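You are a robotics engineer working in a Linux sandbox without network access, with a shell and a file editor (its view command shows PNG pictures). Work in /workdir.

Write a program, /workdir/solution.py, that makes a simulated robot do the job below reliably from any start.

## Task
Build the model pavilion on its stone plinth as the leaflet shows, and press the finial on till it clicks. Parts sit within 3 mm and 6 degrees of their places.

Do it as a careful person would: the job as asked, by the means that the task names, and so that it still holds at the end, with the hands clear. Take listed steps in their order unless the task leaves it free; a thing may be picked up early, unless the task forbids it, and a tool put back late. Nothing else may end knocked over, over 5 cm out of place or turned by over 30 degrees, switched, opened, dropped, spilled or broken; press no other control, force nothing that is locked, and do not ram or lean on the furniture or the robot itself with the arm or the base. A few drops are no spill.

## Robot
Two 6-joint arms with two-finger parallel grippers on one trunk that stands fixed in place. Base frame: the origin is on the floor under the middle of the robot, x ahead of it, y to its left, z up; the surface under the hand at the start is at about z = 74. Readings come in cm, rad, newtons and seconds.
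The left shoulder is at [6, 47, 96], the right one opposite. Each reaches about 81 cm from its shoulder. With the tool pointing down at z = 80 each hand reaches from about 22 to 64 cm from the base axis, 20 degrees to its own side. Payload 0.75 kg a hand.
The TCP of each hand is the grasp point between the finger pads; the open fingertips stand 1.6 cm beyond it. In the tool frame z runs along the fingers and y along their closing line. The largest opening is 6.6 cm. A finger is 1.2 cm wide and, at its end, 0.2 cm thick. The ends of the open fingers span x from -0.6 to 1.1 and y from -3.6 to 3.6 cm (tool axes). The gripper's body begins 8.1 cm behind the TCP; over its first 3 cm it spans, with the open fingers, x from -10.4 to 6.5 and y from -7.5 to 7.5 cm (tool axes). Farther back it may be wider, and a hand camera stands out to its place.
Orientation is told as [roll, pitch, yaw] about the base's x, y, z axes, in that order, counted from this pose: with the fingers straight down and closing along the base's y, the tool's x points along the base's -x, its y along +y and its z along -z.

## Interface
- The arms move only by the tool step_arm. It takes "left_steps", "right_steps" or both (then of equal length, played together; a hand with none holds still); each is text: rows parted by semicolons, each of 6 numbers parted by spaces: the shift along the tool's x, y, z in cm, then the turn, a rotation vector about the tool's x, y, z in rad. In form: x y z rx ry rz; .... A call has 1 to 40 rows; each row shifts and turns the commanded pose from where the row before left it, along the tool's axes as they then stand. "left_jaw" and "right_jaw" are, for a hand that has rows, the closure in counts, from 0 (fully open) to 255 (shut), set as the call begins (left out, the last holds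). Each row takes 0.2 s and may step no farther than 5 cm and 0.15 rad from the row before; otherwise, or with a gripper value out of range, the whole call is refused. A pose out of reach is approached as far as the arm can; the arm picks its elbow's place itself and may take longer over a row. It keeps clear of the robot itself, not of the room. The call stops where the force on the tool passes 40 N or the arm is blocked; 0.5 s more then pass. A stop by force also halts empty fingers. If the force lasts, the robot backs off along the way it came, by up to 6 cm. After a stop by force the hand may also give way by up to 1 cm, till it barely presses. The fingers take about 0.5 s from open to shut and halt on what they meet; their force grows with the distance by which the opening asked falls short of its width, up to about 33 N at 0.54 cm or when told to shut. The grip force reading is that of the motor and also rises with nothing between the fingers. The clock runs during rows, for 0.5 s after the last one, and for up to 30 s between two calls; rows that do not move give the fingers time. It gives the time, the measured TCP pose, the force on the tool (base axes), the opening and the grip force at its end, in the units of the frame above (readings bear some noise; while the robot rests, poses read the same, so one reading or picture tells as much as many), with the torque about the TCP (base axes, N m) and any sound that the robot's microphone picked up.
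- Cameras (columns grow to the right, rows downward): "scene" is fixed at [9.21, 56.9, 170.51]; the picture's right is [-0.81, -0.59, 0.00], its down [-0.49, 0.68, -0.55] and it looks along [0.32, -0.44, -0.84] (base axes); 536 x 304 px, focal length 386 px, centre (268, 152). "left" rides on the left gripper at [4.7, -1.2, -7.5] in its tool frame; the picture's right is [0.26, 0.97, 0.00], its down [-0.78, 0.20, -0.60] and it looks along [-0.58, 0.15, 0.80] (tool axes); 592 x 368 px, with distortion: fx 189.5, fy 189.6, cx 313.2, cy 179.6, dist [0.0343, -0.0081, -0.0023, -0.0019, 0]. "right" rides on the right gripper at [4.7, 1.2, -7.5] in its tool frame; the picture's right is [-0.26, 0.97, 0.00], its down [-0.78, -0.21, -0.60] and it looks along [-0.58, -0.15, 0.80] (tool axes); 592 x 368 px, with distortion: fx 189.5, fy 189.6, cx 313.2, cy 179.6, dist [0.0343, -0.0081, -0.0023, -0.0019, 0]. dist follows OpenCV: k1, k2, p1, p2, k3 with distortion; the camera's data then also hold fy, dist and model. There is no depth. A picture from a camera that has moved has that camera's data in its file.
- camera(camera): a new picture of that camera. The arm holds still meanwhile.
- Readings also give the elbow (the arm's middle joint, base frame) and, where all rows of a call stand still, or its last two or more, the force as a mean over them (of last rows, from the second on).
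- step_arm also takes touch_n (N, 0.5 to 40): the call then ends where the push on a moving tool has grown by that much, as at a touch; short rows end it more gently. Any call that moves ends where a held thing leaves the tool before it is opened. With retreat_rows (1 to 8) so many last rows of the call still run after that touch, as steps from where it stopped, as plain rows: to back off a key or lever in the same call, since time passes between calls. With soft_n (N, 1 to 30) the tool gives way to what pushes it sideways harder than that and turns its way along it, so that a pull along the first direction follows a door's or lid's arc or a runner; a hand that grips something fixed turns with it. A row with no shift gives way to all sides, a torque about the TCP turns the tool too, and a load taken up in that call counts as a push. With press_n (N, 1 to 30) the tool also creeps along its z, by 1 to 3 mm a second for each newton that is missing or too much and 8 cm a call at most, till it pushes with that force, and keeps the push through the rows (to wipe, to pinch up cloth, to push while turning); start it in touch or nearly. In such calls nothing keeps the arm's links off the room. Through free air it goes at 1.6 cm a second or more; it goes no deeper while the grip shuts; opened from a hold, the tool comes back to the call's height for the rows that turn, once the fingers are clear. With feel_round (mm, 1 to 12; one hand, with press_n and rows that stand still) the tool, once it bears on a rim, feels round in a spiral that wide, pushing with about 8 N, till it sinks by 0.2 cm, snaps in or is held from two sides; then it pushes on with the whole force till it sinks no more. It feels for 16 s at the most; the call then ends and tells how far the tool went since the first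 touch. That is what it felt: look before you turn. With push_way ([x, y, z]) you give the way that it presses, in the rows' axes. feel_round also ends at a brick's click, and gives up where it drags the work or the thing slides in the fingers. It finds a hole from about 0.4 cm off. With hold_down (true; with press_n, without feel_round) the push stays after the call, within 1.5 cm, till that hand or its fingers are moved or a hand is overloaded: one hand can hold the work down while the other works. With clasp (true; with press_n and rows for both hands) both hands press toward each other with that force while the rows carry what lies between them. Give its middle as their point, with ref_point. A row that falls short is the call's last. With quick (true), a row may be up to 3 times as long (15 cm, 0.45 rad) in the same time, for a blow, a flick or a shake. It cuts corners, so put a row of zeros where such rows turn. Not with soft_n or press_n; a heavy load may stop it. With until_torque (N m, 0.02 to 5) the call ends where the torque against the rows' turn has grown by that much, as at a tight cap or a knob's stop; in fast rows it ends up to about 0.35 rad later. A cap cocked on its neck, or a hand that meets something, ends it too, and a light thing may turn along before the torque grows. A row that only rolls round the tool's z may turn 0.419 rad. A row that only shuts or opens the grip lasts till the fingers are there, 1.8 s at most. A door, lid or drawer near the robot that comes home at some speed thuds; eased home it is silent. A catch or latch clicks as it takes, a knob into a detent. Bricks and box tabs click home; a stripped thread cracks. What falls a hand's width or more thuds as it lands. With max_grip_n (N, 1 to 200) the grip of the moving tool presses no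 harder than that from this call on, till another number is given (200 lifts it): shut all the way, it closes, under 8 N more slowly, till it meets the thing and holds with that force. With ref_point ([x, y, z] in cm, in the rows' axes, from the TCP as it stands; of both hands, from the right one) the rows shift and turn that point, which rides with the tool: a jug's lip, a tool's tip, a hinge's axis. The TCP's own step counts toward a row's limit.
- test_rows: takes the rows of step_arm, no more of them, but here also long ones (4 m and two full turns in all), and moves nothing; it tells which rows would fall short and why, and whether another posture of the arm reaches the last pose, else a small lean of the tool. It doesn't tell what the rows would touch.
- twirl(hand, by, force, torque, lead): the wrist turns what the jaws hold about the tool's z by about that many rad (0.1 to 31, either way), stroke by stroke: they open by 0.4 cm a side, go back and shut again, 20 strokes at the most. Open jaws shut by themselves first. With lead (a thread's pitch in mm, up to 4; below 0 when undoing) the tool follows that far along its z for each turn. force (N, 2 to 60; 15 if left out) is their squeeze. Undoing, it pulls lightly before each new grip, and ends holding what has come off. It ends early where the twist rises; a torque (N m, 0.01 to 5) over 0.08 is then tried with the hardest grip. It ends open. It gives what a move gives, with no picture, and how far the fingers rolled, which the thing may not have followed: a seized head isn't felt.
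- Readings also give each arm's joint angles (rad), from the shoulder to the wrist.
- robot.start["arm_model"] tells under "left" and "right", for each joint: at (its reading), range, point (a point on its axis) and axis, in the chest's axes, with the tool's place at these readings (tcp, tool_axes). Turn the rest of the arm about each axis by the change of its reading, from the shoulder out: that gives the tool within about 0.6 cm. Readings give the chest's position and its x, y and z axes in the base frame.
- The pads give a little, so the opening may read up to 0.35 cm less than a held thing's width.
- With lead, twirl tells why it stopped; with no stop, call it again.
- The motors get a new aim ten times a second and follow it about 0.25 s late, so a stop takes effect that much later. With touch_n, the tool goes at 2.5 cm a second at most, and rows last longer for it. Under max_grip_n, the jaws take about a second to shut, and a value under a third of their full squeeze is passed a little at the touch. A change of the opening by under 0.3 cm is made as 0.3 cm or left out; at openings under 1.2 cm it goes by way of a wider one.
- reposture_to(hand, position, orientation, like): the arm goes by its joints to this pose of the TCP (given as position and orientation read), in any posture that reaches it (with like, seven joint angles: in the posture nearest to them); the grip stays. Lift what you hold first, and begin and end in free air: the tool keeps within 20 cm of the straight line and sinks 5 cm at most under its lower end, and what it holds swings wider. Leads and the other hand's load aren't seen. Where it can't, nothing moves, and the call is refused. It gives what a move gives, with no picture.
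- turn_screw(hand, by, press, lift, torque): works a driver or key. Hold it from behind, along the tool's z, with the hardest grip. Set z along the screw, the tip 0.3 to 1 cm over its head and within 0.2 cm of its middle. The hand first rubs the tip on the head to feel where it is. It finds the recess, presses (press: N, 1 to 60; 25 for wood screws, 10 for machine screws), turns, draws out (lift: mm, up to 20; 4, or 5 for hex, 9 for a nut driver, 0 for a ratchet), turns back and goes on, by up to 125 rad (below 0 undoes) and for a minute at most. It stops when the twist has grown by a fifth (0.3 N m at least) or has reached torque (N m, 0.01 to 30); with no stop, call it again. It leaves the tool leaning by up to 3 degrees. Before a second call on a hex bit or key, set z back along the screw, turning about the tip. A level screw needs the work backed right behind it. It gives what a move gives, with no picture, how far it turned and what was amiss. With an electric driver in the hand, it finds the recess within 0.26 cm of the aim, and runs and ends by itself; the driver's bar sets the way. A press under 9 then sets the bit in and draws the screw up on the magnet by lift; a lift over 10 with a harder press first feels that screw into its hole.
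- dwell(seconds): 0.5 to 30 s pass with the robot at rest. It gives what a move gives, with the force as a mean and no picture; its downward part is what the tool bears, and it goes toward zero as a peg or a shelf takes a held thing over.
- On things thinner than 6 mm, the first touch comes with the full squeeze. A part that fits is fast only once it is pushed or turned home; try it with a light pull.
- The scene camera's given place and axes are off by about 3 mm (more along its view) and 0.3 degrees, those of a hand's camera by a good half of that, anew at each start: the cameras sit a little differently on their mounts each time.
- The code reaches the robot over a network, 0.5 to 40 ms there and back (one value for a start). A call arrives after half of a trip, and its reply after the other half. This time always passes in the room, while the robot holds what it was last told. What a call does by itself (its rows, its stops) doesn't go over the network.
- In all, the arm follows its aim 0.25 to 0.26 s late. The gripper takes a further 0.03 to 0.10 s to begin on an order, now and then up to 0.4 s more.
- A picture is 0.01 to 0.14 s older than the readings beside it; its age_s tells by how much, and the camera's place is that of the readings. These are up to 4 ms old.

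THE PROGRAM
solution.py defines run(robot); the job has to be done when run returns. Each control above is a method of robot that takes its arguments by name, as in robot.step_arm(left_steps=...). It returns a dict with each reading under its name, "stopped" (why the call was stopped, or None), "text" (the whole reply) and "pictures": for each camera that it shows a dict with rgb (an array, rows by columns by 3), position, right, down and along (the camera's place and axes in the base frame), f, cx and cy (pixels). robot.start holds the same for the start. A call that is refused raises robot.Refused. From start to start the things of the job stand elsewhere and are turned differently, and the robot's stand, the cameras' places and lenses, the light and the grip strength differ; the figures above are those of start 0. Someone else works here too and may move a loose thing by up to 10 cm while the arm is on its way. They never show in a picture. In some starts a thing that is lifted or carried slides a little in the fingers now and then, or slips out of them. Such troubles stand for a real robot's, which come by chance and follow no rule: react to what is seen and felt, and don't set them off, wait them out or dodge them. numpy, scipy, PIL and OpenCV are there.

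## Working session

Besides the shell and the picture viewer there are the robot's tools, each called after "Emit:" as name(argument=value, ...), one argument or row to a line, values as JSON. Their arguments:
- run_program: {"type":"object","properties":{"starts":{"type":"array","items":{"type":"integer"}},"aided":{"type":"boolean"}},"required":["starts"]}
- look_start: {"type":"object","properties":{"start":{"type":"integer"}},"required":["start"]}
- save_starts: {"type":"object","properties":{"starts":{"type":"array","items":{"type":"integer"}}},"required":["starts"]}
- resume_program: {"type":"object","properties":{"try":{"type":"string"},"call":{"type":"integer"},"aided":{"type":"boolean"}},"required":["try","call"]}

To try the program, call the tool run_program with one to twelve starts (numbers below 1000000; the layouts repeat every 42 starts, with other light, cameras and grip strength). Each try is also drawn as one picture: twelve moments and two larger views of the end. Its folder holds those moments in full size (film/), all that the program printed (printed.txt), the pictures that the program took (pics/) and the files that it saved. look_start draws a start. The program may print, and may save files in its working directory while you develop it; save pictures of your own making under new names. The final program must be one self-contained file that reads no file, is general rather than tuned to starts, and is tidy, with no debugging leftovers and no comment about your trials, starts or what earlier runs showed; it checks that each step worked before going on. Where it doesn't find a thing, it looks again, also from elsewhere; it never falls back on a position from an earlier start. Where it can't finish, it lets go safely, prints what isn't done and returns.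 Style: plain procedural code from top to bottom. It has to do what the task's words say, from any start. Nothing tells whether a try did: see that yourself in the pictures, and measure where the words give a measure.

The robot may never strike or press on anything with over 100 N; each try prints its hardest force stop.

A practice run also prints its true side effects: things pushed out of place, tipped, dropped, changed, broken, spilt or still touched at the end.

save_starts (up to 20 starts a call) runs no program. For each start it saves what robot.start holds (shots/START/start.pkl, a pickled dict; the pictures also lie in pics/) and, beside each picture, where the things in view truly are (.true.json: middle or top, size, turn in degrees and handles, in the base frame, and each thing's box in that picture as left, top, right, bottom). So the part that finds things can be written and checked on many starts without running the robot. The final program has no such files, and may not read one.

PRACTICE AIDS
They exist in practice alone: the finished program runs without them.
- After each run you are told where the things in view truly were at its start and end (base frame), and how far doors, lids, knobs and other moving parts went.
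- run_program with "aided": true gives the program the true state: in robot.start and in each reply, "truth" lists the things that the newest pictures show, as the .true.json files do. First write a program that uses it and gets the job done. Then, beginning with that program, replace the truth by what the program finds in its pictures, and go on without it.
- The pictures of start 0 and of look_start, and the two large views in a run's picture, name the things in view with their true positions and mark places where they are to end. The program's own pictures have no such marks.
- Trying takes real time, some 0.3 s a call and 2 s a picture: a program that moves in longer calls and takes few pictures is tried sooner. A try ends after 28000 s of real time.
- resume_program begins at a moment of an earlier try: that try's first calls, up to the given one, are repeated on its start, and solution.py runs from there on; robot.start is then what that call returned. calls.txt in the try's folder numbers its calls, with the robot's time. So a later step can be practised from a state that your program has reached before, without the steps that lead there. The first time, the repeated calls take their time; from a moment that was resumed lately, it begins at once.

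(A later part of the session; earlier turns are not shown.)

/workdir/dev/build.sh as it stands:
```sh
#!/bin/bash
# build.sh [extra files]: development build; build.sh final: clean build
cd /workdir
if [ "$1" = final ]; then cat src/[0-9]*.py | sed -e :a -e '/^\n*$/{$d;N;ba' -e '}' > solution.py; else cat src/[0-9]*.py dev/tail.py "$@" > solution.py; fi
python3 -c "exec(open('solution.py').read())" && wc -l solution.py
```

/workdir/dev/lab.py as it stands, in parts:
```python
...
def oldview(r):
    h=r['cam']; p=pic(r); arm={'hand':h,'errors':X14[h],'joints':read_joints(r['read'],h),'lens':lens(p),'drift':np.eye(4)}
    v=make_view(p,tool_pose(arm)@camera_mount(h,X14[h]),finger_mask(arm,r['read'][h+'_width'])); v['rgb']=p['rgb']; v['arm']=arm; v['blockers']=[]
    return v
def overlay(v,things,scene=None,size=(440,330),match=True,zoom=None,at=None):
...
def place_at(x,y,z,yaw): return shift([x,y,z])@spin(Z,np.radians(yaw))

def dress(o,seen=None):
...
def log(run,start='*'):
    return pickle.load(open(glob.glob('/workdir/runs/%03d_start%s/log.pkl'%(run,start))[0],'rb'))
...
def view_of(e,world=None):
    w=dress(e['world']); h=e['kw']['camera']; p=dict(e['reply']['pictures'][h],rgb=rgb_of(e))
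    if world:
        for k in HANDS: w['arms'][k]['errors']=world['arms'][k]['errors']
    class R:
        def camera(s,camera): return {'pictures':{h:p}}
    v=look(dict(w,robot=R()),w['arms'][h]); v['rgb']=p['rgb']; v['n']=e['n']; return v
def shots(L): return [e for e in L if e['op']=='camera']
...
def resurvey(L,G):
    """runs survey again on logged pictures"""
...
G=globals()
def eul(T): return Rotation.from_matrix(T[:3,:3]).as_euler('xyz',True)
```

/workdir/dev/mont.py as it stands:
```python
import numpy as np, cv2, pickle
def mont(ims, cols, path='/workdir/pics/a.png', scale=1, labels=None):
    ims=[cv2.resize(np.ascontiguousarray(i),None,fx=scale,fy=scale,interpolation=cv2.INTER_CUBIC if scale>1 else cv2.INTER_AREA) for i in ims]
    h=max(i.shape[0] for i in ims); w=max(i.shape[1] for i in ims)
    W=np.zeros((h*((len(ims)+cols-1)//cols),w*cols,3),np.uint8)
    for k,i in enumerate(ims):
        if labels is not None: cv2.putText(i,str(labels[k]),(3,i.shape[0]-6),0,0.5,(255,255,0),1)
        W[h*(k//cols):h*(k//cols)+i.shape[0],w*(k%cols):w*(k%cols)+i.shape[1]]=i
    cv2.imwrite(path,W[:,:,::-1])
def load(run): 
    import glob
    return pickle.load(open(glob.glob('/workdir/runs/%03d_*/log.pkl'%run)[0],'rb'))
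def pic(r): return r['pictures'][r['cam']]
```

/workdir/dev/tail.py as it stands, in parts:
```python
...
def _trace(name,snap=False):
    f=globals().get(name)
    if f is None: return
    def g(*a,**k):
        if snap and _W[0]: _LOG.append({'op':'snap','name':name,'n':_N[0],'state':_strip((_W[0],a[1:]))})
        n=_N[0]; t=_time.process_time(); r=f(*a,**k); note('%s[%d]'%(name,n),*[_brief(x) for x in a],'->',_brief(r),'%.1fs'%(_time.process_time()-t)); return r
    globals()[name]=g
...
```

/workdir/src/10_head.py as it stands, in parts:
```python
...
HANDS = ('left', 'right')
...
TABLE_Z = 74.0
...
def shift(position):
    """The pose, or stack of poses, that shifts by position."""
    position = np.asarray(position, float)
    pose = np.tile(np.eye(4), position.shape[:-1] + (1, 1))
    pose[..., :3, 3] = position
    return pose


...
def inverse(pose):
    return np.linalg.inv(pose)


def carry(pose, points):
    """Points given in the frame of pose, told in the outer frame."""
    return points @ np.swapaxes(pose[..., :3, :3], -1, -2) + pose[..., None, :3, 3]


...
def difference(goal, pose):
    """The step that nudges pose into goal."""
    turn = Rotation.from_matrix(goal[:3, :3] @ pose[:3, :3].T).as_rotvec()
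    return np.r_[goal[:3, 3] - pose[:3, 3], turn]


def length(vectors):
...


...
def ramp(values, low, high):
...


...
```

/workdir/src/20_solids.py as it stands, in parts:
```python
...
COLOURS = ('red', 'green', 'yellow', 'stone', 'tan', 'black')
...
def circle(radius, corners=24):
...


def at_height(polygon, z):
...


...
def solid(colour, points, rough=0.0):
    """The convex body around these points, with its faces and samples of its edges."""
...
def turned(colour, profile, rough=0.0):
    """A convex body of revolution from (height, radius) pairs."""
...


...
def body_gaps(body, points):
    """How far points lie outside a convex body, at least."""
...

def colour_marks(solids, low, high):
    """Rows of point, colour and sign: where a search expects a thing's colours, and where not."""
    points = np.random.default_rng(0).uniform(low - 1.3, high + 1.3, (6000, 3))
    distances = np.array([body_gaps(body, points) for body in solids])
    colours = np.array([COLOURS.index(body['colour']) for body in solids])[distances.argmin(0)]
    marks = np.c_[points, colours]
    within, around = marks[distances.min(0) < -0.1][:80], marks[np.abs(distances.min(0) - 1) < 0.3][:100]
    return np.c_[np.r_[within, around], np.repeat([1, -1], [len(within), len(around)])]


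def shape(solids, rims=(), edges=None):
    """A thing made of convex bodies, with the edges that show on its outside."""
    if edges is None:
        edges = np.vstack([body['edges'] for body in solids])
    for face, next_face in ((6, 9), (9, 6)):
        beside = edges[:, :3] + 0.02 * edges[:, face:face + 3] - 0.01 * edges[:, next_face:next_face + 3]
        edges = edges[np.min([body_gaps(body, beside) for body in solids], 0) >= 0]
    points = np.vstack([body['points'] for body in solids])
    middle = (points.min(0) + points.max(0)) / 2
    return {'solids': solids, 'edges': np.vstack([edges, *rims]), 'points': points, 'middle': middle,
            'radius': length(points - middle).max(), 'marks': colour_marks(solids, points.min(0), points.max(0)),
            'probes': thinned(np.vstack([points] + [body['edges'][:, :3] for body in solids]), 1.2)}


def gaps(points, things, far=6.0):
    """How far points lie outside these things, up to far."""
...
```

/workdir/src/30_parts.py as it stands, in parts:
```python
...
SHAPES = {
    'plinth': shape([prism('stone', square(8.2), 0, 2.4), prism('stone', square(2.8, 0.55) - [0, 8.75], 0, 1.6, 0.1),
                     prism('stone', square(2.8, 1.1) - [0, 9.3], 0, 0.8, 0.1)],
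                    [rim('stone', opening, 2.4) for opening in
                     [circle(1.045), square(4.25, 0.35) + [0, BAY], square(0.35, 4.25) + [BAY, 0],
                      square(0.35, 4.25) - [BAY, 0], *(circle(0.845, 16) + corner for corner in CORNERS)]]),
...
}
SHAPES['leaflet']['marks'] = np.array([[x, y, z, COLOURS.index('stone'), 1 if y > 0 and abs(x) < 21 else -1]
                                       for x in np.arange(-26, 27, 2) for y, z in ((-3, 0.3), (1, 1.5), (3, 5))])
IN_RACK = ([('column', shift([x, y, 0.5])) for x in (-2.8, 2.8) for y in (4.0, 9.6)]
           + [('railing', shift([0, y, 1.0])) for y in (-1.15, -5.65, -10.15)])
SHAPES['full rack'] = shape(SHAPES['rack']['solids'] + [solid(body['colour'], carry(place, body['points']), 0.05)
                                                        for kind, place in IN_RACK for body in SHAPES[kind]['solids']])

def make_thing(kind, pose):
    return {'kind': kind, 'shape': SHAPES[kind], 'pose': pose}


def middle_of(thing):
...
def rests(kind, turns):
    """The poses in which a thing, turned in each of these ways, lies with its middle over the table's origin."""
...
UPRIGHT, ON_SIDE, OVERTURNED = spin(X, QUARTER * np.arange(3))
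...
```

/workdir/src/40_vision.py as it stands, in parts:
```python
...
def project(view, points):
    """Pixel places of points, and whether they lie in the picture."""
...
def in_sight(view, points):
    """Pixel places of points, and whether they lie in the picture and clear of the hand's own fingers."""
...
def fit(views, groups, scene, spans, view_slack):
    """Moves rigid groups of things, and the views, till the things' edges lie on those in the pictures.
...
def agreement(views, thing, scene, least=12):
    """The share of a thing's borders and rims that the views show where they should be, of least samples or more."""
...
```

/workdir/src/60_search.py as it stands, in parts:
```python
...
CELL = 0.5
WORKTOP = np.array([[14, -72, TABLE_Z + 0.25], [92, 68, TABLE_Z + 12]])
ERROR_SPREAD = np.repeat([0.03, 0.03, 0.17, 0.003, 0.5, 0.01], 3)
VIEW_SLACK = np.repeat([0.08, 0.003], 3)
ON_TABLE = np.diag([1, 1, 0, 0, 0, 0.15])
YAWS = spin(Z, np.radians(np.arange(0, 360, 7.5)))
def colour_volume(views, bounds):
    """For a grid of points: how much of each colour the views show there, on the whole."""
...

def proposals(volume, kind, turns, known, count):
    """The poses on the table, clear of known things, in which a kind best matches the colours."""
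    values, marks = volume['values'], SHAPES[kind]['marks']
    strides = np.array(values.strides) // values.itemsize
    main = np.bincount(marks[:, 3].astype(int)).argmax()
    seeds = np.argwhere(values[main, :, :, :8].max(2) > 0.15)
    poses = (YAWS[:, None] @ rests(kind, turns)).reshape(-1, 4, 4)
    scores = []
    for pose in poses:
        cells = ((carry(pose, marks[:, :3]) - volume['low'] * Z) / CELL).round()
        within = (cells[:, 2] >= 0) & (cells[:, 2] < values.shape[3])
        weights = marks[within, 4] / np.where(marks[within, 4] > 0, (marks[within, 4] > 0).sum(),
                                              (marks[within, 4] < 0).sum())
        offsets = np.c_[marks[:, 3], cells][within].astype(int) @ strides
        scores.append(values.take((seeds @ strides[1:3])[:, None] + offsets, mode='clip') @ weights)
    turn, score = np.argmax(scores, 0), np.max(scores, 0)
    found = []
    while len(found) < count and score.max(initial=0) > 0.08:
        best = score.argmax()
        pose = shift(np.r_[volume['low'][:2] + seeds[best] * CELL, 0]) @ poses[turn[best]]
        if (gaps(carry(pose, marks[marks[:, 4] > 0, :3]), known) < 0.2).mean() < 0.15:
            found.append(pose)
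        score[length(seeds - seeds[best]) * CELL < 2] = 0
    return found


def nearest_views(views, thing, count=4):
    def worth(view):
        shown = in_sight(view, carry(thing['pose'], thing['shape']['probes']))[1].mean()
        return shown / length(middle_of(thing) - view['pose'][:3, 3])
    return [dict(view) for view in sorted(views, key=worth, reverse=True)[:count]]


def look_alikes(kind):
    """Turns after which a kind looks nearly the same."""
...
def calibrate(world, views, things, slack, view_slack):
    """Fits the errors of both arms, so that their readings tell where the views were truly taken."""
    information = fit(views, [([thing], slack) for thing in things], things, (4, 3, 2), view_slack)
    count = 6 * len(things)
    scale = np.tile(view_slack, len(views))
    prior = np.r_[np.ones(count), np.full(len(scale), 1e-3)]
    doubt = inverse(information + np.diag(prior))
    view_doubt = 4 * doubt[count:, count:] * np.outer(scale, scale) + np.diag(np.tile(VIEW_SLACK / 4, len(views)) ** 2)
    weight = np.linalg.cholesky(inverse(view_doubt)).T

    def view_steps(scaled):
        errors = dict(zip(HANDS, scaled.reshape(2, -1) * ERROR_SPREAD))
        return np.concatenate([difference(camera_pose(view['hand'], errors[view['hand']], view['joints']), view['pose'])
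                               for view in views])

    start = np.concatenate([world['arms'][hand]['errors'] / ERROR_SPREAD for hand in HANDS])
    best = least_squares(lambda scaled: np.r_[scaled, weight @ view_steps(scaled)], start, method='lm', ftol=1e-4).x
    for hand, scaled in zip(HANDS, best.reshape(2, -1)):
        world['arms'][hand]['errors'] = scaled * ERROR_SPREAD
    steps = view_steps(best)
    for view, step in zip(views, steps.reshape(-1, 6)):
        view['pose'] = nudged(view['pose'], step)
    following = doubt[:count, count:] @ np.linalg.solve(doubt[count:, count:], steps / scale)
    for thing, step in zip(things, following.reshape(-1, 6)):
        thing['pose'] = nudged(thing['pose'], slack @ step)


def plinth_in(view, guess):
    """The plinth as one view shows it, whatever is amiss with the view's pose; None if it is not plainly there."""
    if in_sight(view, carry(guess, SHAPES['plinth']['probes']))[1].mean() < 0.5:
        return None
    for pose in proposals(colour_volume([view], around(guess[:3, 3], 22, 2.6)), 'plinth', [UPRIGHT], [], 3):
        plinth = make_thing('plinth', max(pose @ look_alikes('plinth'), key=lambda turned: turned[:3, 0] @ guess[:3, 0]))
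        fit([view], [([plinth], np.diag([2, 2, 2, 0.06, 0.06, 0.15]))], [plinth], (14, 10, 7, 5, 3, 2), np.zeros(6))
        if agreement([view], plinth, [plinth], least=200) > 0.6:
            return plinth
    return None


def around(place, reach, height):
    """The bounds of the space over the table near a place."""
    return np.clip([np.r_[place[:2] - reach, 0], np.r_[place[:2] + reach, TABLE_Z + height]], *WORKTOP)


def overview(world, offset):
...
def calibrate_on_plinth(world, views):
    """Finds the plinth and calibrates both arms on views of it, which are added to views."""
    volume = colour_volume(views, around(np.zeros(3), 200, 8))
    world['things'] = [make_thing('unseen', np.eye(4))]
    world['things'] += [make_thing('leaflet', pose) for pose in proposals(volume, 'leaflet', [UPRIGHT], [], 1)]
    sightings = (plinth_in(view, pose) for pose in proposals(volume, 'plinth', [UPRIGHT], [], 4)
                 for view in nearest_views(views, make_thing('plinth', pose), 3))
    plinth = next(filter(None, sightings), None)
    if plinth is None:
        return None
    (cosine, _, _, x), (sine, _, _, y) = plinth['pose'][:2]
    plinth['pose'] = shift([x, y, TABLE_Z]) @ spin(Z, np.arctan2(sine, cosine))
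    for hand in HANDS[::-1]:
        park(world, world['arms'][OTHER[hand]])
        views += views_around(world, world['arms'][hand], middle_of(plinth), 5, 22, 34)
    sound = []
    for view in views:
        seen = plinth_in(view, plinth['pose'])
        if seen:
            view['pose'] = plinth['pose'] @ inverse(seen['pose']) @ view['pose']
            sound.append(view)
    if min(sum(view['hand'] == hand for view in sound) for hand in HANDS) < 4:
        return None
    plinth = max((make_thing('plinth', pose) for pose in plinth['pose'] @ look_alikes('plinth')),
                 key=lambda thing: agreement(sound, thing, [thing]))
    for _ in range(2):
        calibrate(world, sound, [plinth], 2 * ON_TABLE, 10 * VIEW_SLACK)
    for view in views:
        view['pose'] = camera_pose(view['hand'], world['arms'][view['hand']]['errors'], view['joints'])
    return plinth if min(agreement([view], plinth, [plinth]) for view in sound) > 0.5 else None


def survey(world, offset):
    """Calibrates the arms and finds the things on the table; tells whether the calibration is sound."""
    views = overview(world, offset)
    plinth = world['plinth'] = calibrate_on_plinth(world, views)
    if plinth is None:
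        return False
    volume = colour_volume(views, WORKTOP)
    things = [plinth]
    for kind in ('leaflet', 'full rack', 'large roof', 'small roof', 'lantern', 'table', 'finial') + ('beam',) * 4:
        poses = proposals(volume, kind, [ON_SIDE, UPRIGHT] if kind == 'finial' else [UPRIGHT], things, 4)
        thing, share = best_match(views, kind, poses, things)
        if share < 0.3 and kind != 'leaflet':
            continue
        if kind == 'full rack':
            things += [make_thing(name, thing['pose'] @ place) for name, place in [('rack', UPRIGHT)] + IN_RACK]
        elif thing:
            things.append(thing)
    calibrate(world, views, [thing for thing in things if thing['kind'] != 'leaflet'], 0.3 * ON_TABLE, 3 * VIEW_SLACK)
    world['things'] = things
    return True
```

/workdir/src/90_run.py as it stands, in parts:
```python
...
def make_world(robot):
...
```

View /workdir/pics/a.png

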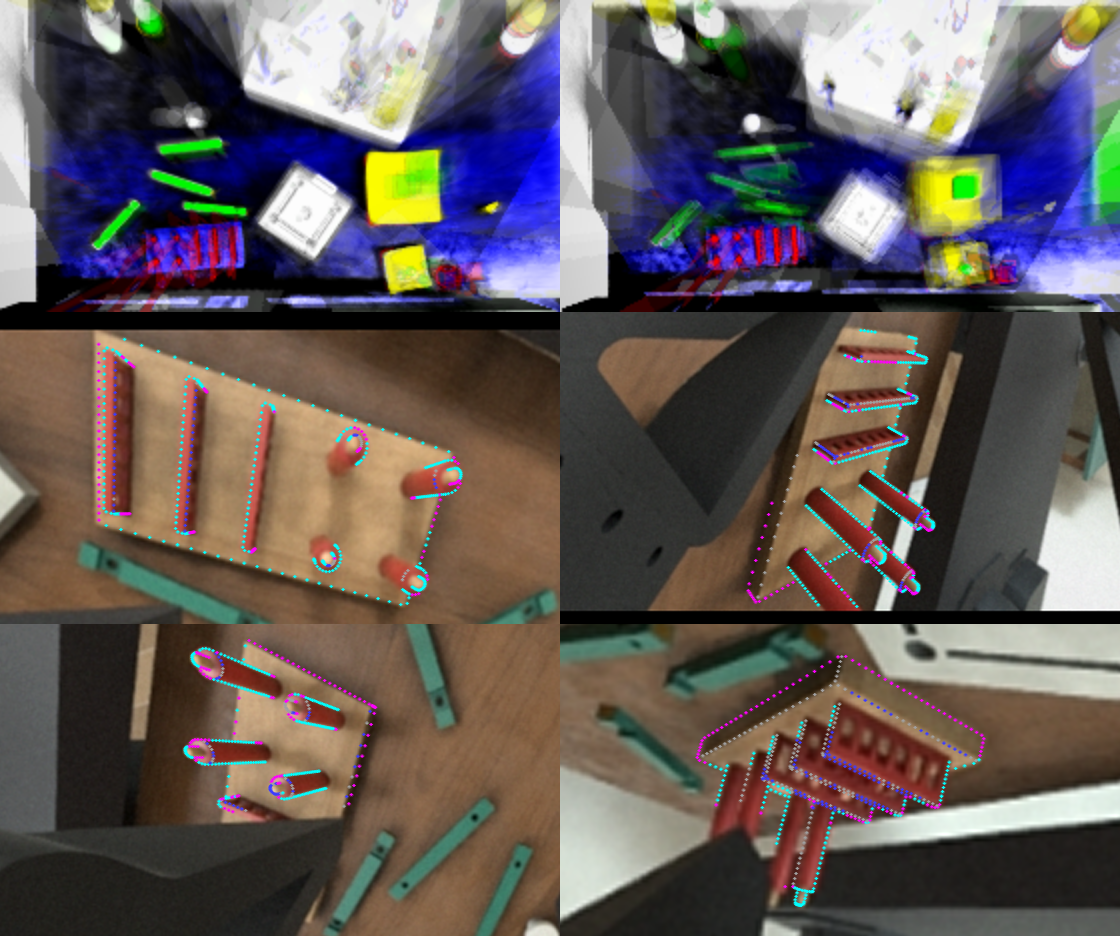

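```bash
cd /workdir && python3 - <<'E'
s=open('src/30_parts.py').read()
a=s.index("SHAPES['full rack']"); b=s.index("def make_thing")
s=s[:a]+'''SHAPES['rackful'] = shape([solid('red', carry(place, SHAPES[kind]['solids'][0]['points']), 0.05)
                           for kind, place in IN_RACK])


'''+s[b:]
open('src/30_parts.py','w').write(s)
s=open('src/60_search.py').read()
s=s.replace("'full rack'","'rackful'").replace("[thing for thing in things if thing['kind'] != 'leaflet'], 0.3 * ON_TABLE, 3 * VIEW_SLACK)","[thing for thing in things if thing['kind'] not in ('leaflet', 'rack')],\n              0.3 * ON_TABLE, 3 * VIEW_SLACK)")
s=s.replace("    seeds = np.argwhere(values[main, :, :, :8].max(2) > 0.15)","    side = int(SHAPES[kind]['radius']) + 1\n    seeds = np.argwhere(cv2.blur(values[main, :, :, :8].max(2), (side, side)) > 0.08)\n    seeds = seeds[(seeds % (2 if kind in ('leaflet', 'plinth') else 1) == 0).all(1)]")
s=s.replace("TABLE_Z + 12]])","TABLE_Z + 8]])").replace("around(np.zeros(3), 200, 8)","WORKTOP")
s=s.replace("    return np.clip([np.r_[place[:2] - reach, 0], np.r_[place[:2] + reach, TABLE_Z + height]], *WORKTOP)","    return np.c_[np.clip([place[:2] - reach, place[:2] + reach], *WORKTOP[:, :2]), WORKTOP[0, 2] + [0, height]]")
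s=s.replace("information = fit(views, [([thing], slack) for thing in things], things,","information = fit(views, [([thing], slack) for thing in things], world['things'],")
s=s.replace("    things = [plinth]\n","    things = world['things']\n").replace("    world['things'] = things\n    return True","    return True")
s=s.replace("    for _ in range(2):\n        calibrate(world, sound","    world['things'] = [plinth]\n    for _ in range(2):\n        calibrate(world, sound")
open('src/60_search.py','w').write(s)
E
cat > dev/x1.py <<'E'
for _n in 'best_match calibrate survey'.split(): _trace(_n)
def trial(robot):
    world=make_world(robot)
    print(survey(world,0),len(world['things']))
E
dev/build.sh dev/x1.py; cd dev;  cat > t.py <<'E'
from lab import *
L=log(13); t0=time.time()
ok,w,V=resurvey(L,G); print(ok,time.time()-t0)
R=[t for t in w['things'] if t['kind']=='rack'][0]
for t in w['things'][2:10]: print(t['kind'],(inverse(R['pose'])@t['pose'])[:3,3],eul(t['pose']),round(agreement(nearest_views(V,t),t,w['things']),2))
E
python3 t.py
```

```text
1021 solution.py
False 4.691478490829468Traceback (most recent call last):
  File "/workdir/dev/t.py", line 4, in <module>
    R=[t for t in w['things'] if t['kind']=='rack'][0]
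      ~~~~~~~~~~~~~~~~~~~~~~~~~~~~~~~~~~~~~~~~~~~~~^^^
IndexError: list index out of range
```

Emit:
run_program(
  starts=[3,11,31,38,35,22],
)

```text
start 3: the program ran to its end; ended at 115 s after 44 calls; force stops 0; side effects: none; picture: runs/014_start3/film.png
truly, at the start (base frame, cm): 
truly, at the end (base frame, cm): 
True 18
calls 44 pictures 20 cpu 34 real 138

start 11: the program ran to its end; ended at 110 s after 44 calls; force stops 0; side effects: none; picture: runs/014_start11/film.png
truly, at the start (base frame, cm): 
truly, at the end (base frame, cm): 
True 18
calls 44 pictures 20 cpu 33 real 128

start 31: the program ran to its end; ended at 116 s after 44 calls; force stops 0; side effects: none; picture: runs/014_start31/film.png
truly, at the start (base frame, cm): 
truly, at the end (base frame, cm): 
True 19
calls 44 pictures 20 cpu 34 real 139

start 38: the program ran to its end; ended at 109 s after 44 calls; force stops 0; side effects: none; picture: runs/014_start38/film.png
truly, at the start (base frame, cm): 
truly, at the end (base frame, cm): 
True 18
calls 44 pictures 20 cpu 32 real 129

start 35: the program ran to its end; ended at 108 s after 43 calls; force stops 0; side effects: none; picture: runs/014_start35/film.png
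truly, at the start (base frame, cm): 
truly, at the end (base frame, cm): 
False 1
calls 43 pictures 20 cpu 19 real 92

start 22: the program ran to its end; ended at 111 s after 44 calls; force stops 0; side effects: none; picture: runs/014_start22/film.png
truly, at the start (base frame, cm): 
truly, at the end (base frame, cm): 
True 18
calls 44 pictures 20 cpu 33 real 137
```

```bash
cd /workdir/dev; cat > t.py <<'E'
from lab import *
for s in (3,11,31,38,22):
    L=log(14,s); print(s,' | '.join(e['text'].split('[20] ')[1].split(' [')[0]+' '+e['text'].split('->')[1].split('@')[-1][:-5] for e in L if e['op']=='note' and e['text'].startswith('best')))
ims=[]
for run,s in ((13,14),(14,35)):
    L=log(run,s); ok,w,V=resurvey(L,G); p=w['things'][-1]
    print(ok,p['kind'],middle_of(p),eul(p['pose']),[round(agreement([v],p,[p]),2).item() for v in V])
    for h in HANDS: print(w['arms'][h]['errors'])
ims=[overlay(v,[p],size=(280,200)) for v in V]
mont(ims,5)
E
python3 t.py
```

```text
3 leaflet [64.7  7.5 74. ] 0.40) | rackful [28.1 31.4 73.5] 0.65) | large roof [ 24.8 -38.4  74. ] 0.18) | small roof [ 26.7 -36.8  74. ] 0.87) | lantern [ 29.4 -18.1  74. ] 0.83) | table [22.5  3.5 74. ] 0.77) | finial [ 30.3 -25.9  75.1] 0.40) | beam [45.4 44.6 74. ] 0.74) | beam [51.9 30.8 75.4] 0.83) | beam [44.9 29.5 75.4] 0.82) | beam [40.1 26.9 75.4] 0.66)
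11 leaflet [66.5 -5.2 74. ] 0.39) | rackful [29.9 11.7 73.5] 0.69) | large roof [ 34.8 -36.3  74. ] 0.13) | small roof [ 36.2 -39.9  74. ] 0.89) | lantern [ 27.5 -18.9  74. ] 0.77) | table [34.7 35.4 74. ] 0.94) | finial [ 50.1 -48.   75.1] 0.41) | beam [57.8 20.8 75.4] 0.86) | beam [50.4  4.8 74. ] 0.80) | beam [49.3 21.1 74. ] 0.81) | beam [42.1 17.2 74. ] 0.64)
31 leaflet [75.6  2.7 74. ] 0.33) | rackful [34.9 30.2 73.5] 0.73) | large roof [ 58.9 -24.3  74. ] 0.76) | small roof [ 40.1 -26.5  74. ] 0.94) | lantern [ 37.3 -10.5  74. ] 0.79) | table [37.3  5.8 74. ] 0.89) | finial [ 68.9 -19.1  75.1] 0.46) | beam [66.4 23.3 75.4] 0.89) | beam [59.5 22.2 75.4] 0.85) | beam [52.4 30.3 74. ] 0.62) | beam [47.1 27.1 74. ] 0.79)
38 leaflet [64.6  1.8 74. ] 0.41) | rackful [28.8 28.6 73.5] 0.63) | large roof [ 24.9 -32.3  74. ] 0.11) | small roof [ 28.9 -32.   74. ] 0.75) | lantern [27.   6.1 74. ] 0.69) | table [31.1 54.3 74. ] 0.76) | finial [ 60.5 -30.4  74. ] 0.34) | beam [60.4 24.8 75.4] 0.81) | beam [44.  23.8 75.4] 0.69) | beam [50.7 38.  75.4] 0.73) | beam [32.2 13.6 74. ] 0.68)
22 leaflet [62.4  3.2 74. ] 0.50) | rackful [27.3 23.1 73.5] 0.62) | large roof [ 28.8 -36.1  74. ] 0.11) | small roof [ 28.4 -37.8  74. ] 0.91) | lantern [23.9  3.3 74. ] 0.75) | table [ 32.3 -25.8  74. ] 0.80) | finial [ 56.2 -29.4  75.1] 0.38) | beam [56.3 31.2 74. ] 0.75) | beam [50.5 16.9 75.4] 0.66) | beam [44.5 30.6 75.4] 0.94) | beam [37.6 17.6 74. ] 0.70)
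False leaflet [75.   -9.   86.85] [   0.     0.  -112.5] [0.02, 0.15, 0.0, 0.4, 0.25, 0.36, 0.12, 0.0, 0.0, 0.02, 0.03, 0.0, 0.23, 0.17, 0.03, 0.0]
[0. 0. 0. 0. 0. 0. 0. 0. 0. 0. 0. 0. 0. 0. 0. 0. 0. 0.]
[0. 0. 0. 0. 0. 0. 0. 0. 0. 0. 0. 0. 0. 0. 0. 0. 0. 0.]
False plinth [54.393  7.515 75.2  ] [  0.      0.    -61.261] [0.03, 0.14, 0.01, 0.13, 0.04, 0.03, 0.08, 0.25, 0.02, 0.02, 0.07, 0.03, 0.01, 0.04, 0.04, 0.51, 0.13, 0.07, 0.0, 0.06]
[  0.328   0.025  -0.136   0.123  -0.033   0.123   0.406  -2.096  -1.11    0.021   0.049   0.004 -15.199  -0.99   -0.207   0.01    0.106   0.036]
[ 0.253  0.065 -0.078 -0.085 -0.03  -0.001 -1.065  0.871 -1.645 -0.004  0.026 -0.002 15.152  1.22  -1.592  0.018  0.015  0.028]
```

View /workdir/pics/a.png

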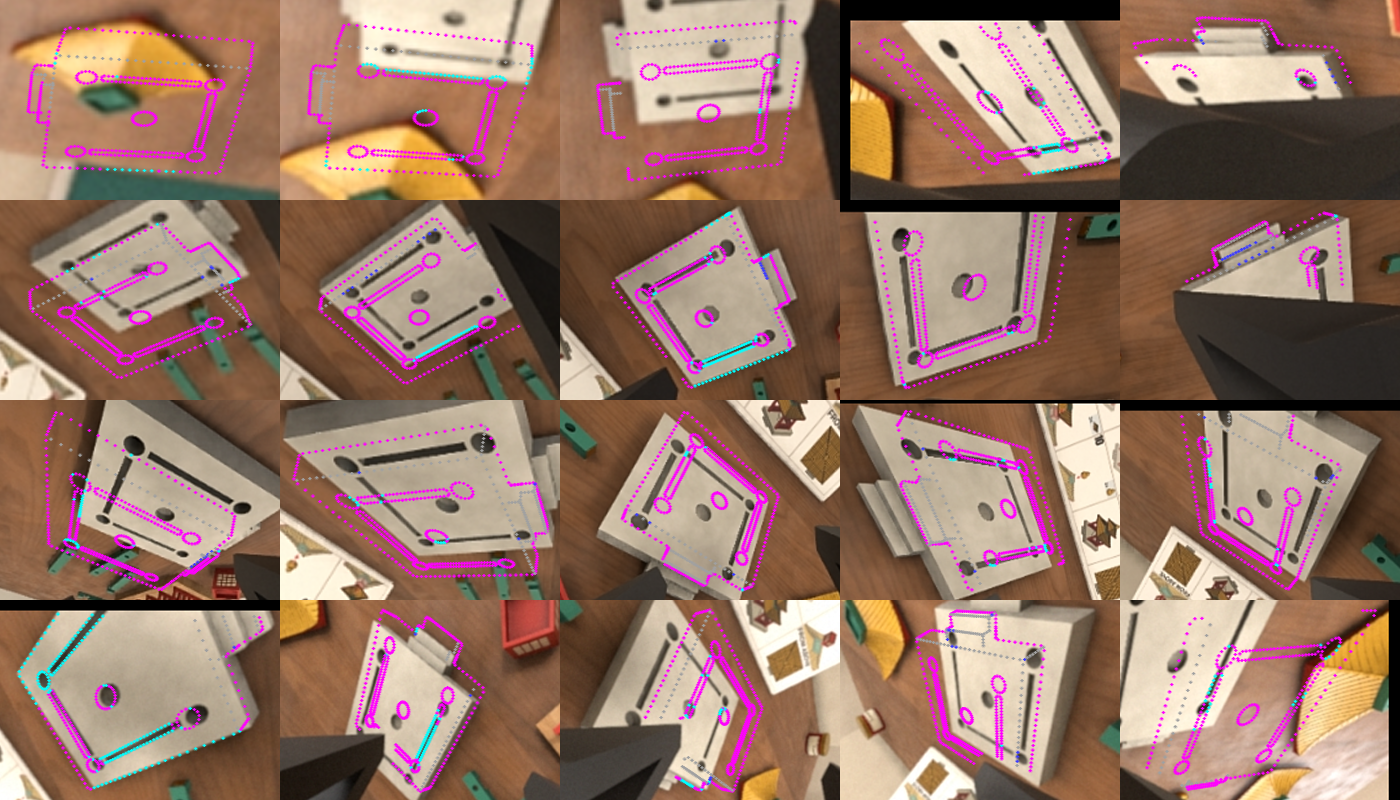

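```bash
cd /workdir && python3 - <<'E'
s=open('src/20_solids.py').read()
a=s.index("def colour_marks"); b=s.index("def shape")
s=s[:a]+s[b:]
s=s.replace(" 'marks': colour_marks(solids, points.min(0), points.max(0)),","")
open('src/20_solids.py','w').write(s)
s=open('src/30_parts.py').read()
a=s.index("SHAPES['leaflet']['marks']"); b=s.index("IN_RACK =")
s=s[:a]+s[b:]
s=s.replace("shape([solid('red', carry(place, SHAPES[kind]['solids'][0]['points']), 0.05)\n                           for kind, place in IN_RACK])","shape(SHAPES['rack']['solids'] + [solid('red', carry(place, SHAPES[kind]['solids'][0]['points']))\n                                                      for kind, place in IN_RACK])")
open('src/30_parts.py','w').write(s)
s=open('src/60_search.py').read()
a=s.index("def proposals"); b=s.index("def nearest_views")
s=s[:a]+'''def colour_marks(kind, rest):
    """A kind's main colour, and the points that should and should not have it when it lies in this pose."""
    solids = [body for body in SHAPES[kind]['solids'] if body['colour'] != 'tan']
    corners = carry(rest, SHAPES[kind]['points'])
    cloud = np.random.default_rng(0).uniform(corners.min(0), np.minimum(corners.max(0), TABLE_Z + 7), (2000, 3))
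    depth = np.min([body_gaps(body, carry(inverse(rest), cloud)) for body in solids], 0)
    within = cloud[depth < -0.1][:80]
    if kind == 'leaflet':
        beside = np.array([[x, 2 if abs(x) > 22 else -3, 0.3] for x in np.arange(-27, 28, 1.5)])
        return COLOURS.index('stone'), within, carry(rest, beside)
    footprint = ConvexHull((corners[:, None, :2] + circle(1.1, 8)).reshape(-1, 2))
    border = footprint.points[np.r_[footprint.vertices, footprint.vertices[0]]]
    way = np.r_[0, np.cumsum(length(np.diff(border, axis=0)))]
    beside = np.stack([np.interp(np.linspace(0, way[-1], 36), way, axis) for axis in border.T], 1)
    return COLOURS.index(solids[-1]['colour']), within, at_height(beside, within[:, 2].mean())


def proposals(volume, kind, turns, known, count):
    """The poses on the table, clear of known things, in which a kind best matches the colours."""
    trials = []
    for rest in rests(kind, turns):
        colour, within, beside = colour_marks(kind, rest)
        values = volume['values'][colour]
        strides = np.array(values.strides) // values.itemsize
        side = int(SHAPES[kind]['radius']) + 1
        seeds = np.argwhere(cv2.blur(values[:, :, :8].max(2), (side, side)) > 0.08)
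        seeds = seeds[(seeds % (3 if kind == 'leaflet' else 1) == 0).all(1)]
        weights = np.repeat([1 / len(within), -0.8 / len(beside)], [len(within), len(beside)]).astype(np.float32)
        for yaw in YAWS:
            offsets = ((carry(yaw, np.r_[within, beside]) - volume['low'] * Z) / CELL).round().astype(int) @ strides
            trials.append((values.take((seeds @ strides[:2])[:, None] + offsets, mode='clip') @ weights, yaw @ rest))
    scores = np.array([trial[0] for trial in trials])
    turn, score = scores.argmax(0), scores.max(0)
    found = []
    while len(found) < count and score.max(initial=0) > 0.1:
        best = score.argmax()
        pose = shift(np.r_[volume['low'][:2] + seeds[best] * CELL, 0]) @ trials[turn[best]][1]
        if (gaps(carry(pose, SHAPES[kind]['probes']), known) < 0).mean() < 0.1:
            found.append(pose)
        score[length(seeds - seeds[best]) * CELL < 2] = 0
    return found


'''+s[b:]
open('src/60_search.py','w').write(s)
E
cd dev; cat > t.py <<'E'
from lab import *
f=plinth_in
def g(v,guess):
    r=f(v,guess)
    if r: print(v['n'],v['hand'],difference(r['pose'],guess),round(agreement([v],r,[r],200),2))
    return r
G['plinth_in']=g
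for run,s in ((13,14),(14,35)):
    L=log(run,s); ok,w,V=resurvey(L,G); print(ok,len(w['things']))
E
python3 t.py
```

```text
14 right [-0.721  1.406  0.048  0.022 -0.005  0.167] 0.78
14 right [-0.     0.     0.048  0.022 -0.003  0.   ] 0.78
17 right [-0.764 -1.117 -0.766  0.006  0.026  0.003] 0.64
19 right [ 0.23  -0.074  0.417  0.015  0.001 -0.012] 0.75
21 right [-0.475 -0.303 -0.441  0.017  0.013  0.011] 0.71
23 right [-0.514 -0.764 -0.557  0.012  0.018  0.004] 0.77
25 right [-0.649 -1.068 -0.65   0.007  0.023  0.002] 0.79
30 left [-0.975 -1.982 -0.454 -0.034  0.013  0.012] 0.74
34 left [-0.484  0.479 -0.969  0.021  0.03   0.045] 0.74
False 2
18 right [-0.675  0.193 -0.139  0.037  0.03   0.206] 0.95
3 left [ 7.964 -2.064  3.483 -0.057 -0.007  0.105] 0.82
5 left [ 4.591 -2.405  2.178 -0.056  0.015  0.097] 0.85
7 left [ 1.891 -1.627  0.863 -0.049  0.035  0.092] 0.86
14 right [ 1.284  0.833  1.751  0.051 -0.007 -0.005] 0.91
16 right [ 0.463  0.39   0.741  0.048  0.014 -0.004] 0.98
18 right [-0.    -0.    -0.138  0.034  0.033  0.001] 0.95
20 right [ 0.23  -0.255  0.393  0.037  0.025  0.001] 0.92
24 right [ 1.317 -0.401  1.446  0.055  0.    -0.008] 0.89
26 right [ 2.576 -0.799  1.305  0.039 -0.009 -0.04 ] 0.91
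28 right [ 0.662 -2.666 -1.193 -0.002  0.036 -0.04 ] 0.99
30 right [ 2.282 -2.599 -0.147  0.01   0.01  -0.053] 0.93
32 right [ 0.213 -1.848 -1.269 -0.002  0.054 -0.018] 0.89
35 left [-0.05  -2.258 -0.804 -0.087  0.051  0.071] 0.95
37 left [ 2.106 -0.423  0.508 -0.049  0.076  0.113] 0.82
39 left [ 0.813 -0.843 -0.593 -0.097  0.07   0.079] 0.91
41 left [ 1.491 -0.243 -0.076 -0.064  0.098  0.087] 0.84
True 19
```

```bash
cd /workdir/dev; cat > t.py <<'E'
from lab import *
L=log(13); V=[view_of(e) for e in shots(L)]; guess=place_at(38.4,-8.47,74,55); ims=[]
for view in V:
    if in_sight(view, carry(guess, SHAPES['plinth']['probes']))[1].mean() < 0.5: continue
    for pose in proposals(colour_volume([view], around(guess[:3, 3], 22, 2.6)), 'plinth', [UPRIGHT], [], 1):
        plinth = make_thing('plinth', max(pose @ look_alikes('plinth'), key=lambda turned: turned[:3, 0] @ guess[:3, 0]))
        p0=plinth['pose']
        fit([view], [([plinth], np.diag([2, 2, 2, 0.06, 0.06, 0.15]))], [plinth], (14, 10, 7, 5, 3, 2), np.zeros(6))
        print(view['n'],difference(plinth['pose'],p0),agreement([view], plinth, [plinth], least=200))
        ims.append(overlay(view,[plinth],size=(350,250)))
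mont(ims,4)
E
python3 t.py
```

```text
3 [-1.316  2.91   0.425 -0.013 -0.035  0.081] 0.7534722222222222
5 [-2.121  1.988  0.443 -0.021 -0.034  0.081] 0.7381974248927039
7 [-1.484  1.882  0.619 -0.027 -0.013  0.606] 0.8165137614678899
10 [-3.578  0.306 -0.03   0.033 -0.022  0.302] 0.8940677966101694
12 [-2.494  0.366 -0.163  0.039 -0.014  0.173] 0.8
14 [ 0.327 -0.042  0.074  0.02  -0.005  0.036] 0.9314641744548287
17 [-0.228 -0.195 -0.76   0.005  0.024  0.039] 0.8892307692307693
19 [-0.094 -1.105  0.253 -0.043 -0.114 -0.118] 0.5958005249343832
21 [ 0.059  0.116 -0.452  0.014  0.01   0.047] 0.9322033898305084
23 [-0.478  0.16  -0.555  0.012  0.016  0.04 ] 0.9307479224376731
25 [-0.095 -0.142 -0.662  0.006  0.021  0.037] 0.9562841530054644
28 [-0.208  0.749 -0.367  0.12  -0.033  0.052] 0.28846153846153844
30 [-1.189 -0.219 -0.45  -0.035  0.011  0.048] 0.9387755102040817
32 [-0.304  0.564  0.649 -0.04   0.001 -0.058] 0.7663316582914573
34 [ 0.133 -0.475 -0.965  0.02   0.03  -0.049] 0.9367816091954023
36 [ 0.265 -0.16   0.153 -0.019 -0.02  -0.575] 0.7966101694915254
```

View /workdir/pics/a.png

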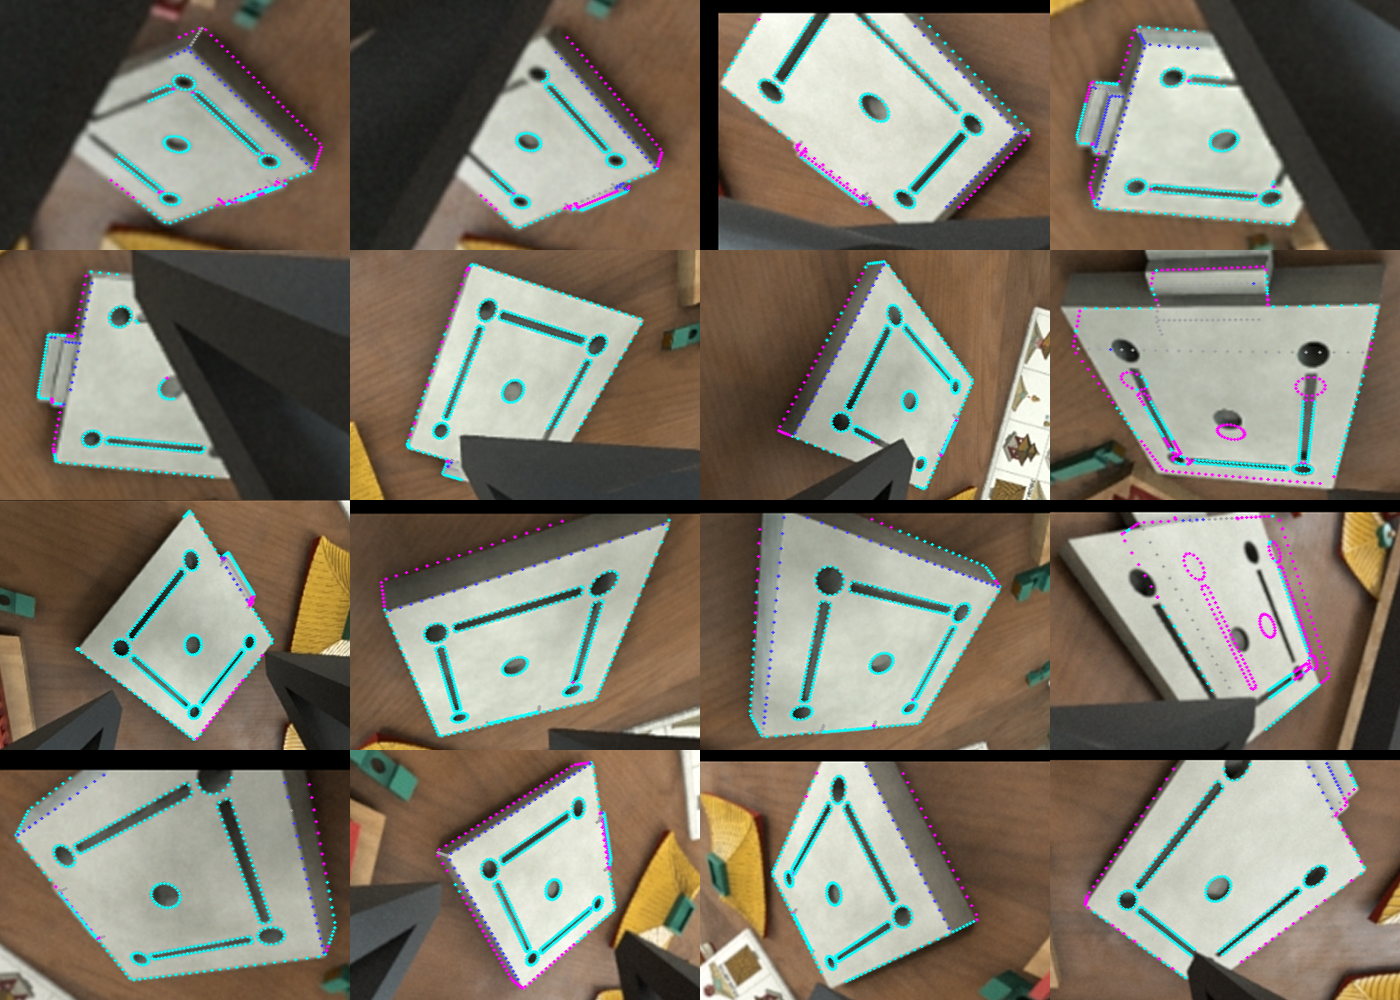

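```bash
cd /workdir && python3 - <<'E'
s=open('src/60_search.py').read()
a=s.index("def plinth_in"); b=s.index("def around")
s=s[:a]+'''def plinth_in(view, guess):
    """The plinth as one view shows it, whatever is amiss with the view's pose, and how well it agrees."""
    best = None, 0.0
    if in_sight(view, carry(guess, SHAPES['plinth']['probes']))[1].mean() < 0.5:
        return best
    for pose in proposals(colour_volume([view], around(guess[:3, 3], 22, 2.6)), 'plinth', [UPRIGHT], [], 3) + [guess]:
        plinth = make_thing('plinth', max(pose @ look_alikes('plinth'), key=lambda turned: turned[:3, 0] @ guess[:3, 0]))
        fit([view], [([plinth], np.diag([2, 2, 2, 0.06, 0.06, 0.15]))], [plinth], (16, 12, 9, 6, 4, 3, 2), np.zeros(6))
        share = agreement([view], plinth, [plinth], least=200)
        if share > best[1]:
            best = plinth, share
        if share > 0.8:
            break
    return best


'''+s[b:]
a=s.index("    sightings = (plinth_in"); b=s.index("    (cosine, _, _, x)")
s=s[:a]+'''    for pose in proposals(volume, 'plinth', [UPRIGHT], [], 4):
        plinth, share = max((plinth_in(view, turned) for view in nearest_views(views, make_thing('plinth', pose), 2)
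                             for turned in pose @ look_alikes('plinth')), key=lambda sighting: sighting[1])
        if share > 0.7:
            break
    else:
        return None
'''+s[b:]
s=s.replace("""        seen = plinth_in(view, plinth['pose'])
        if seen:""","""        seen, share = plinth_in(view, plinth['pose'])
        if share > 0.72:""")
s=s.replace('''    plinth = max((make_thing('plinth', pose) for pose in plinth['pose'] @ look_alikes('plinth')),
                 key=lambda thing: agreement(sound, thing, [thing]))
''','')
s=s.replace("lambda turned: turned[:3, 0]","lambda each: each[:3, 0]").replace("plinth_in(view, turned)","plinth_in(view, guess)").replace("for turned in pose @","for guess in pose @")
open('src/60_search.py','w').write(s)
E
cd dev; cat > t.py <<'E'
from lab import *
def one(a):
    run,s=a; t0=time.time()
    L=log(run,s); ok,w,V=resurvey(L,G)
    print(s,ok,len(w['things']),'%.0fs'%(time.time()-t0),' '.join('%s %.2f'%(t['kind'][:3],agreement(nearest_views(V,t),t,w['things'])) for t in w['things']))
    return [overlay(v,[t],w['things'],size=(170,150)) for k in ('finial','lantern') for t in w['things'] if t['kind']==k for v in nearest_views(V,t)]
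from multiprocessing import Pool
ims=sum(Pool(2).map(one,[(13,14)]+[(14,s) for s in (3,11,31,38,35,22)],1),[])
mont(ims,8)
E
OMP_NUM_THREADS=1 python3 t.py
```

```text
3 True 19 26s pli 0.91 lea 0.38 rac 0.49 col 0.80 col 0.78 col 0.80 col 0.85 rai 0.73 rai 0.66 rai 0.69 lar 0.81 sma 0.81 lan 0.83 tab 0.76 fin 0.37 bea 0.81 bea 0.81 bea 0.64 bea 0.74
31 True 19 26s pli 0.94 lea 0.32 rac 0.77 col 0.87 col 0.85 col 0.84 col 0.86 rai 0.86 rai 0.80 rai 0.89 lar 0.80 sma 0.86 lan 0.78 tab 0.87 fin 0.38 bea 0.89 bea 0.62 bea 0.85 bea 0.76
35 True 19 26s pli 0.89 lea 0.40 rac 0.50 col 0.85 col 0.79 col 0.74 col 0.83 rai 0.76 rai 0.69 rai 0.72 lar 0.88 sma 0.85 lan 0.74 tab 0.80 fin 0.37 bea 0.81 bea 0.76 bea 0.59 bea 0.61
14 True 19 25s pli 0.87 lea 0.36 rac 0.43 col 0.77 col 0.74 col 0.87 col 0.81 rai 0.73 rai 0.76 rai 0.82 lar 0.91 sma 0.81 lan 0.47 tab 0.78 fin 0.39 bea 0.75 bea 0.62 bea 0.64 bea 0.80
11 True 19 26s pli 0.88 lea 0.41 rac 0.42 col 0.74 col 0.83 col 0.78 col 0.81 rai 0.73 rai 0.64 rai 0.69 lar 0.86 sma 0.91 lan 0.74 tab 0.87 fin 0.30 bea 0.86 bea 0.67 bea 0.76 bea 0.54
38 True 19 26s pli 0.90 lea 0.34 rac 0.54 col 0.86 col 0.80 col 0.78 col 0.86 rai 0.63 rai 0.66 rai 0.66 lar 0.82 sma 0.76 lan 0.70 tab 0.70 fin 0.47 bea 0.81 bea 0.66 bea 0.70 bea 0.60
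22 True 19 24s pli 0.89 lea 0.47 rac 0.34 col 0.73 col 0.84 col 0.78 col 0.84 rai 0.61 rai 0.59 rai 0.68 lar 0.89 sma 0.91 lan 0.74 tab 0.81 fin 0.29 bea 0.95 bea 0.70 bea 0.75 bea 0.67
```

View /workdir/pics/a.png

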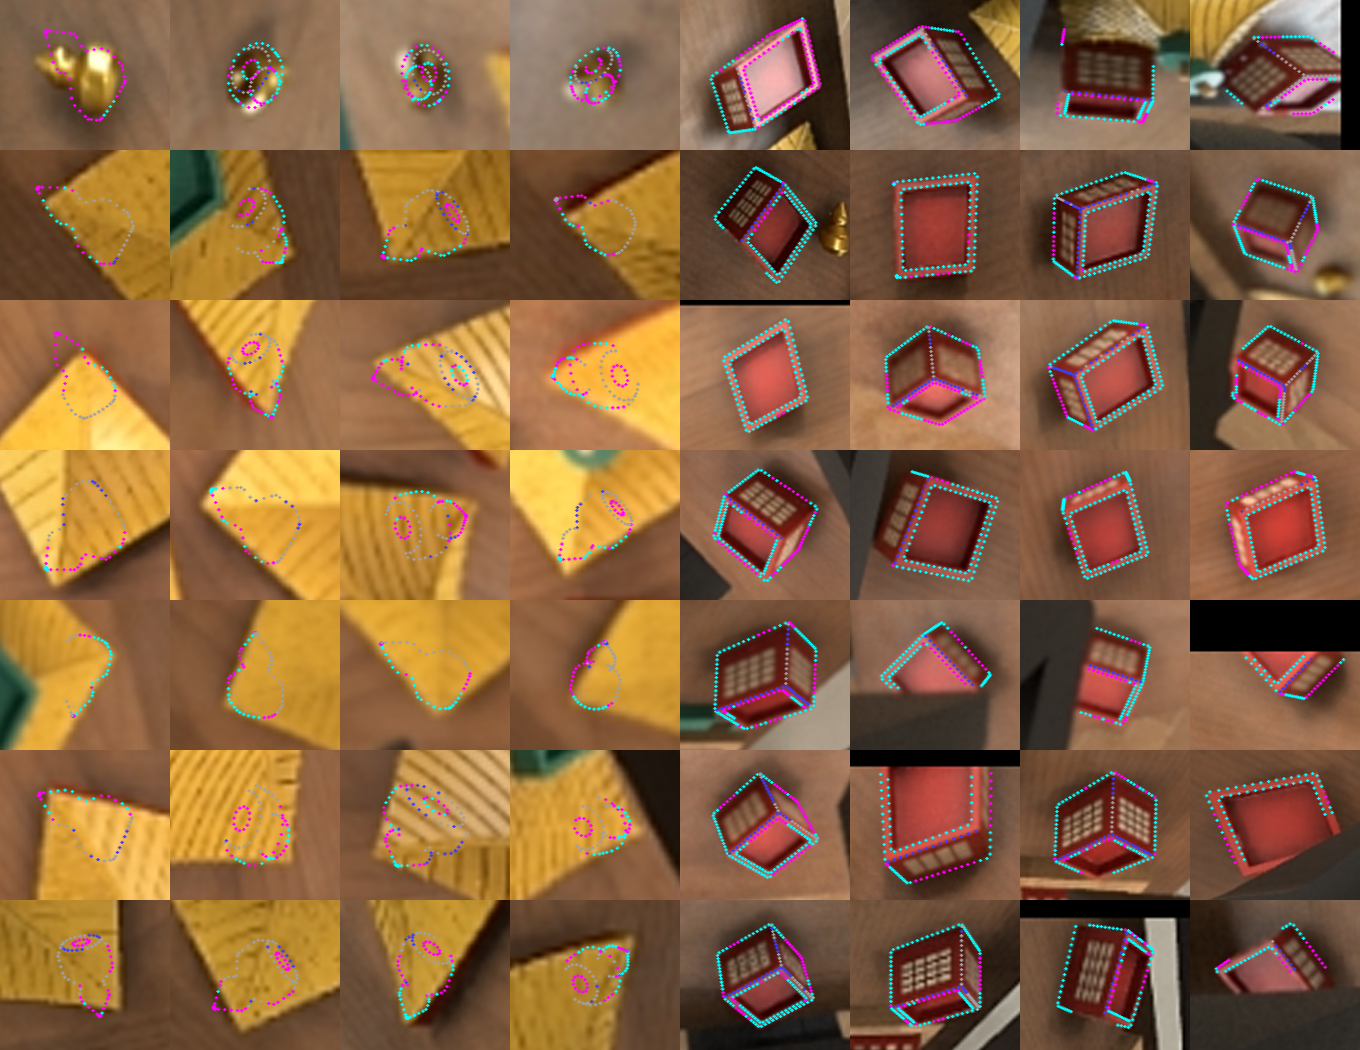

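```bash
cd /workdir/dev; cat > t.py <<'E'
from lab import *
def feats(v,c,rad=2.6):
    u=project(v,c[None])[0][0]; k=60/(rad*190/length(c-v['pose'][:3,3])*1.15)
    M=np.c_[k*np.eye(2),60-k*u]
    r,g,b=np.moveaxis(np.log(cv2.GaussianBlur(v['light'],(0,0),0.6)+0.002),-1,0); warm,golden=r-g,g-b
    W=lambda im:cv2.warpAffine(im,M,(120,120),flags=cv2.INTER_LINEAR)
    gr=lambda m:np.repeat((255*W(m).clip(0,1)).astype(np.uint8)[...,None],3,2)
    return np.hstack([W(v['rgb']),gr(ramp(golden-.5*warm,0.2,1.4))])
ims=[]
for s in (3,11,31,38,22):
    L=log(14,s); w=dress(L[-1]['state'][0]); t=[t for t in w['things'] if t['kind']=='finial'][0]
    V=[view_of(e,w) for e in shots(L)]
    ims+=[feats(v,middle_of(t)) for v in nearest_views(V,t,3)]
ims+=[feats(oldview(r),np.array([40.1,-55.9,75.15])) for r in load(11) if r['tag']=='finial']
mont(ims,6)
E
python3 t.py
```

```text
(no output)
```

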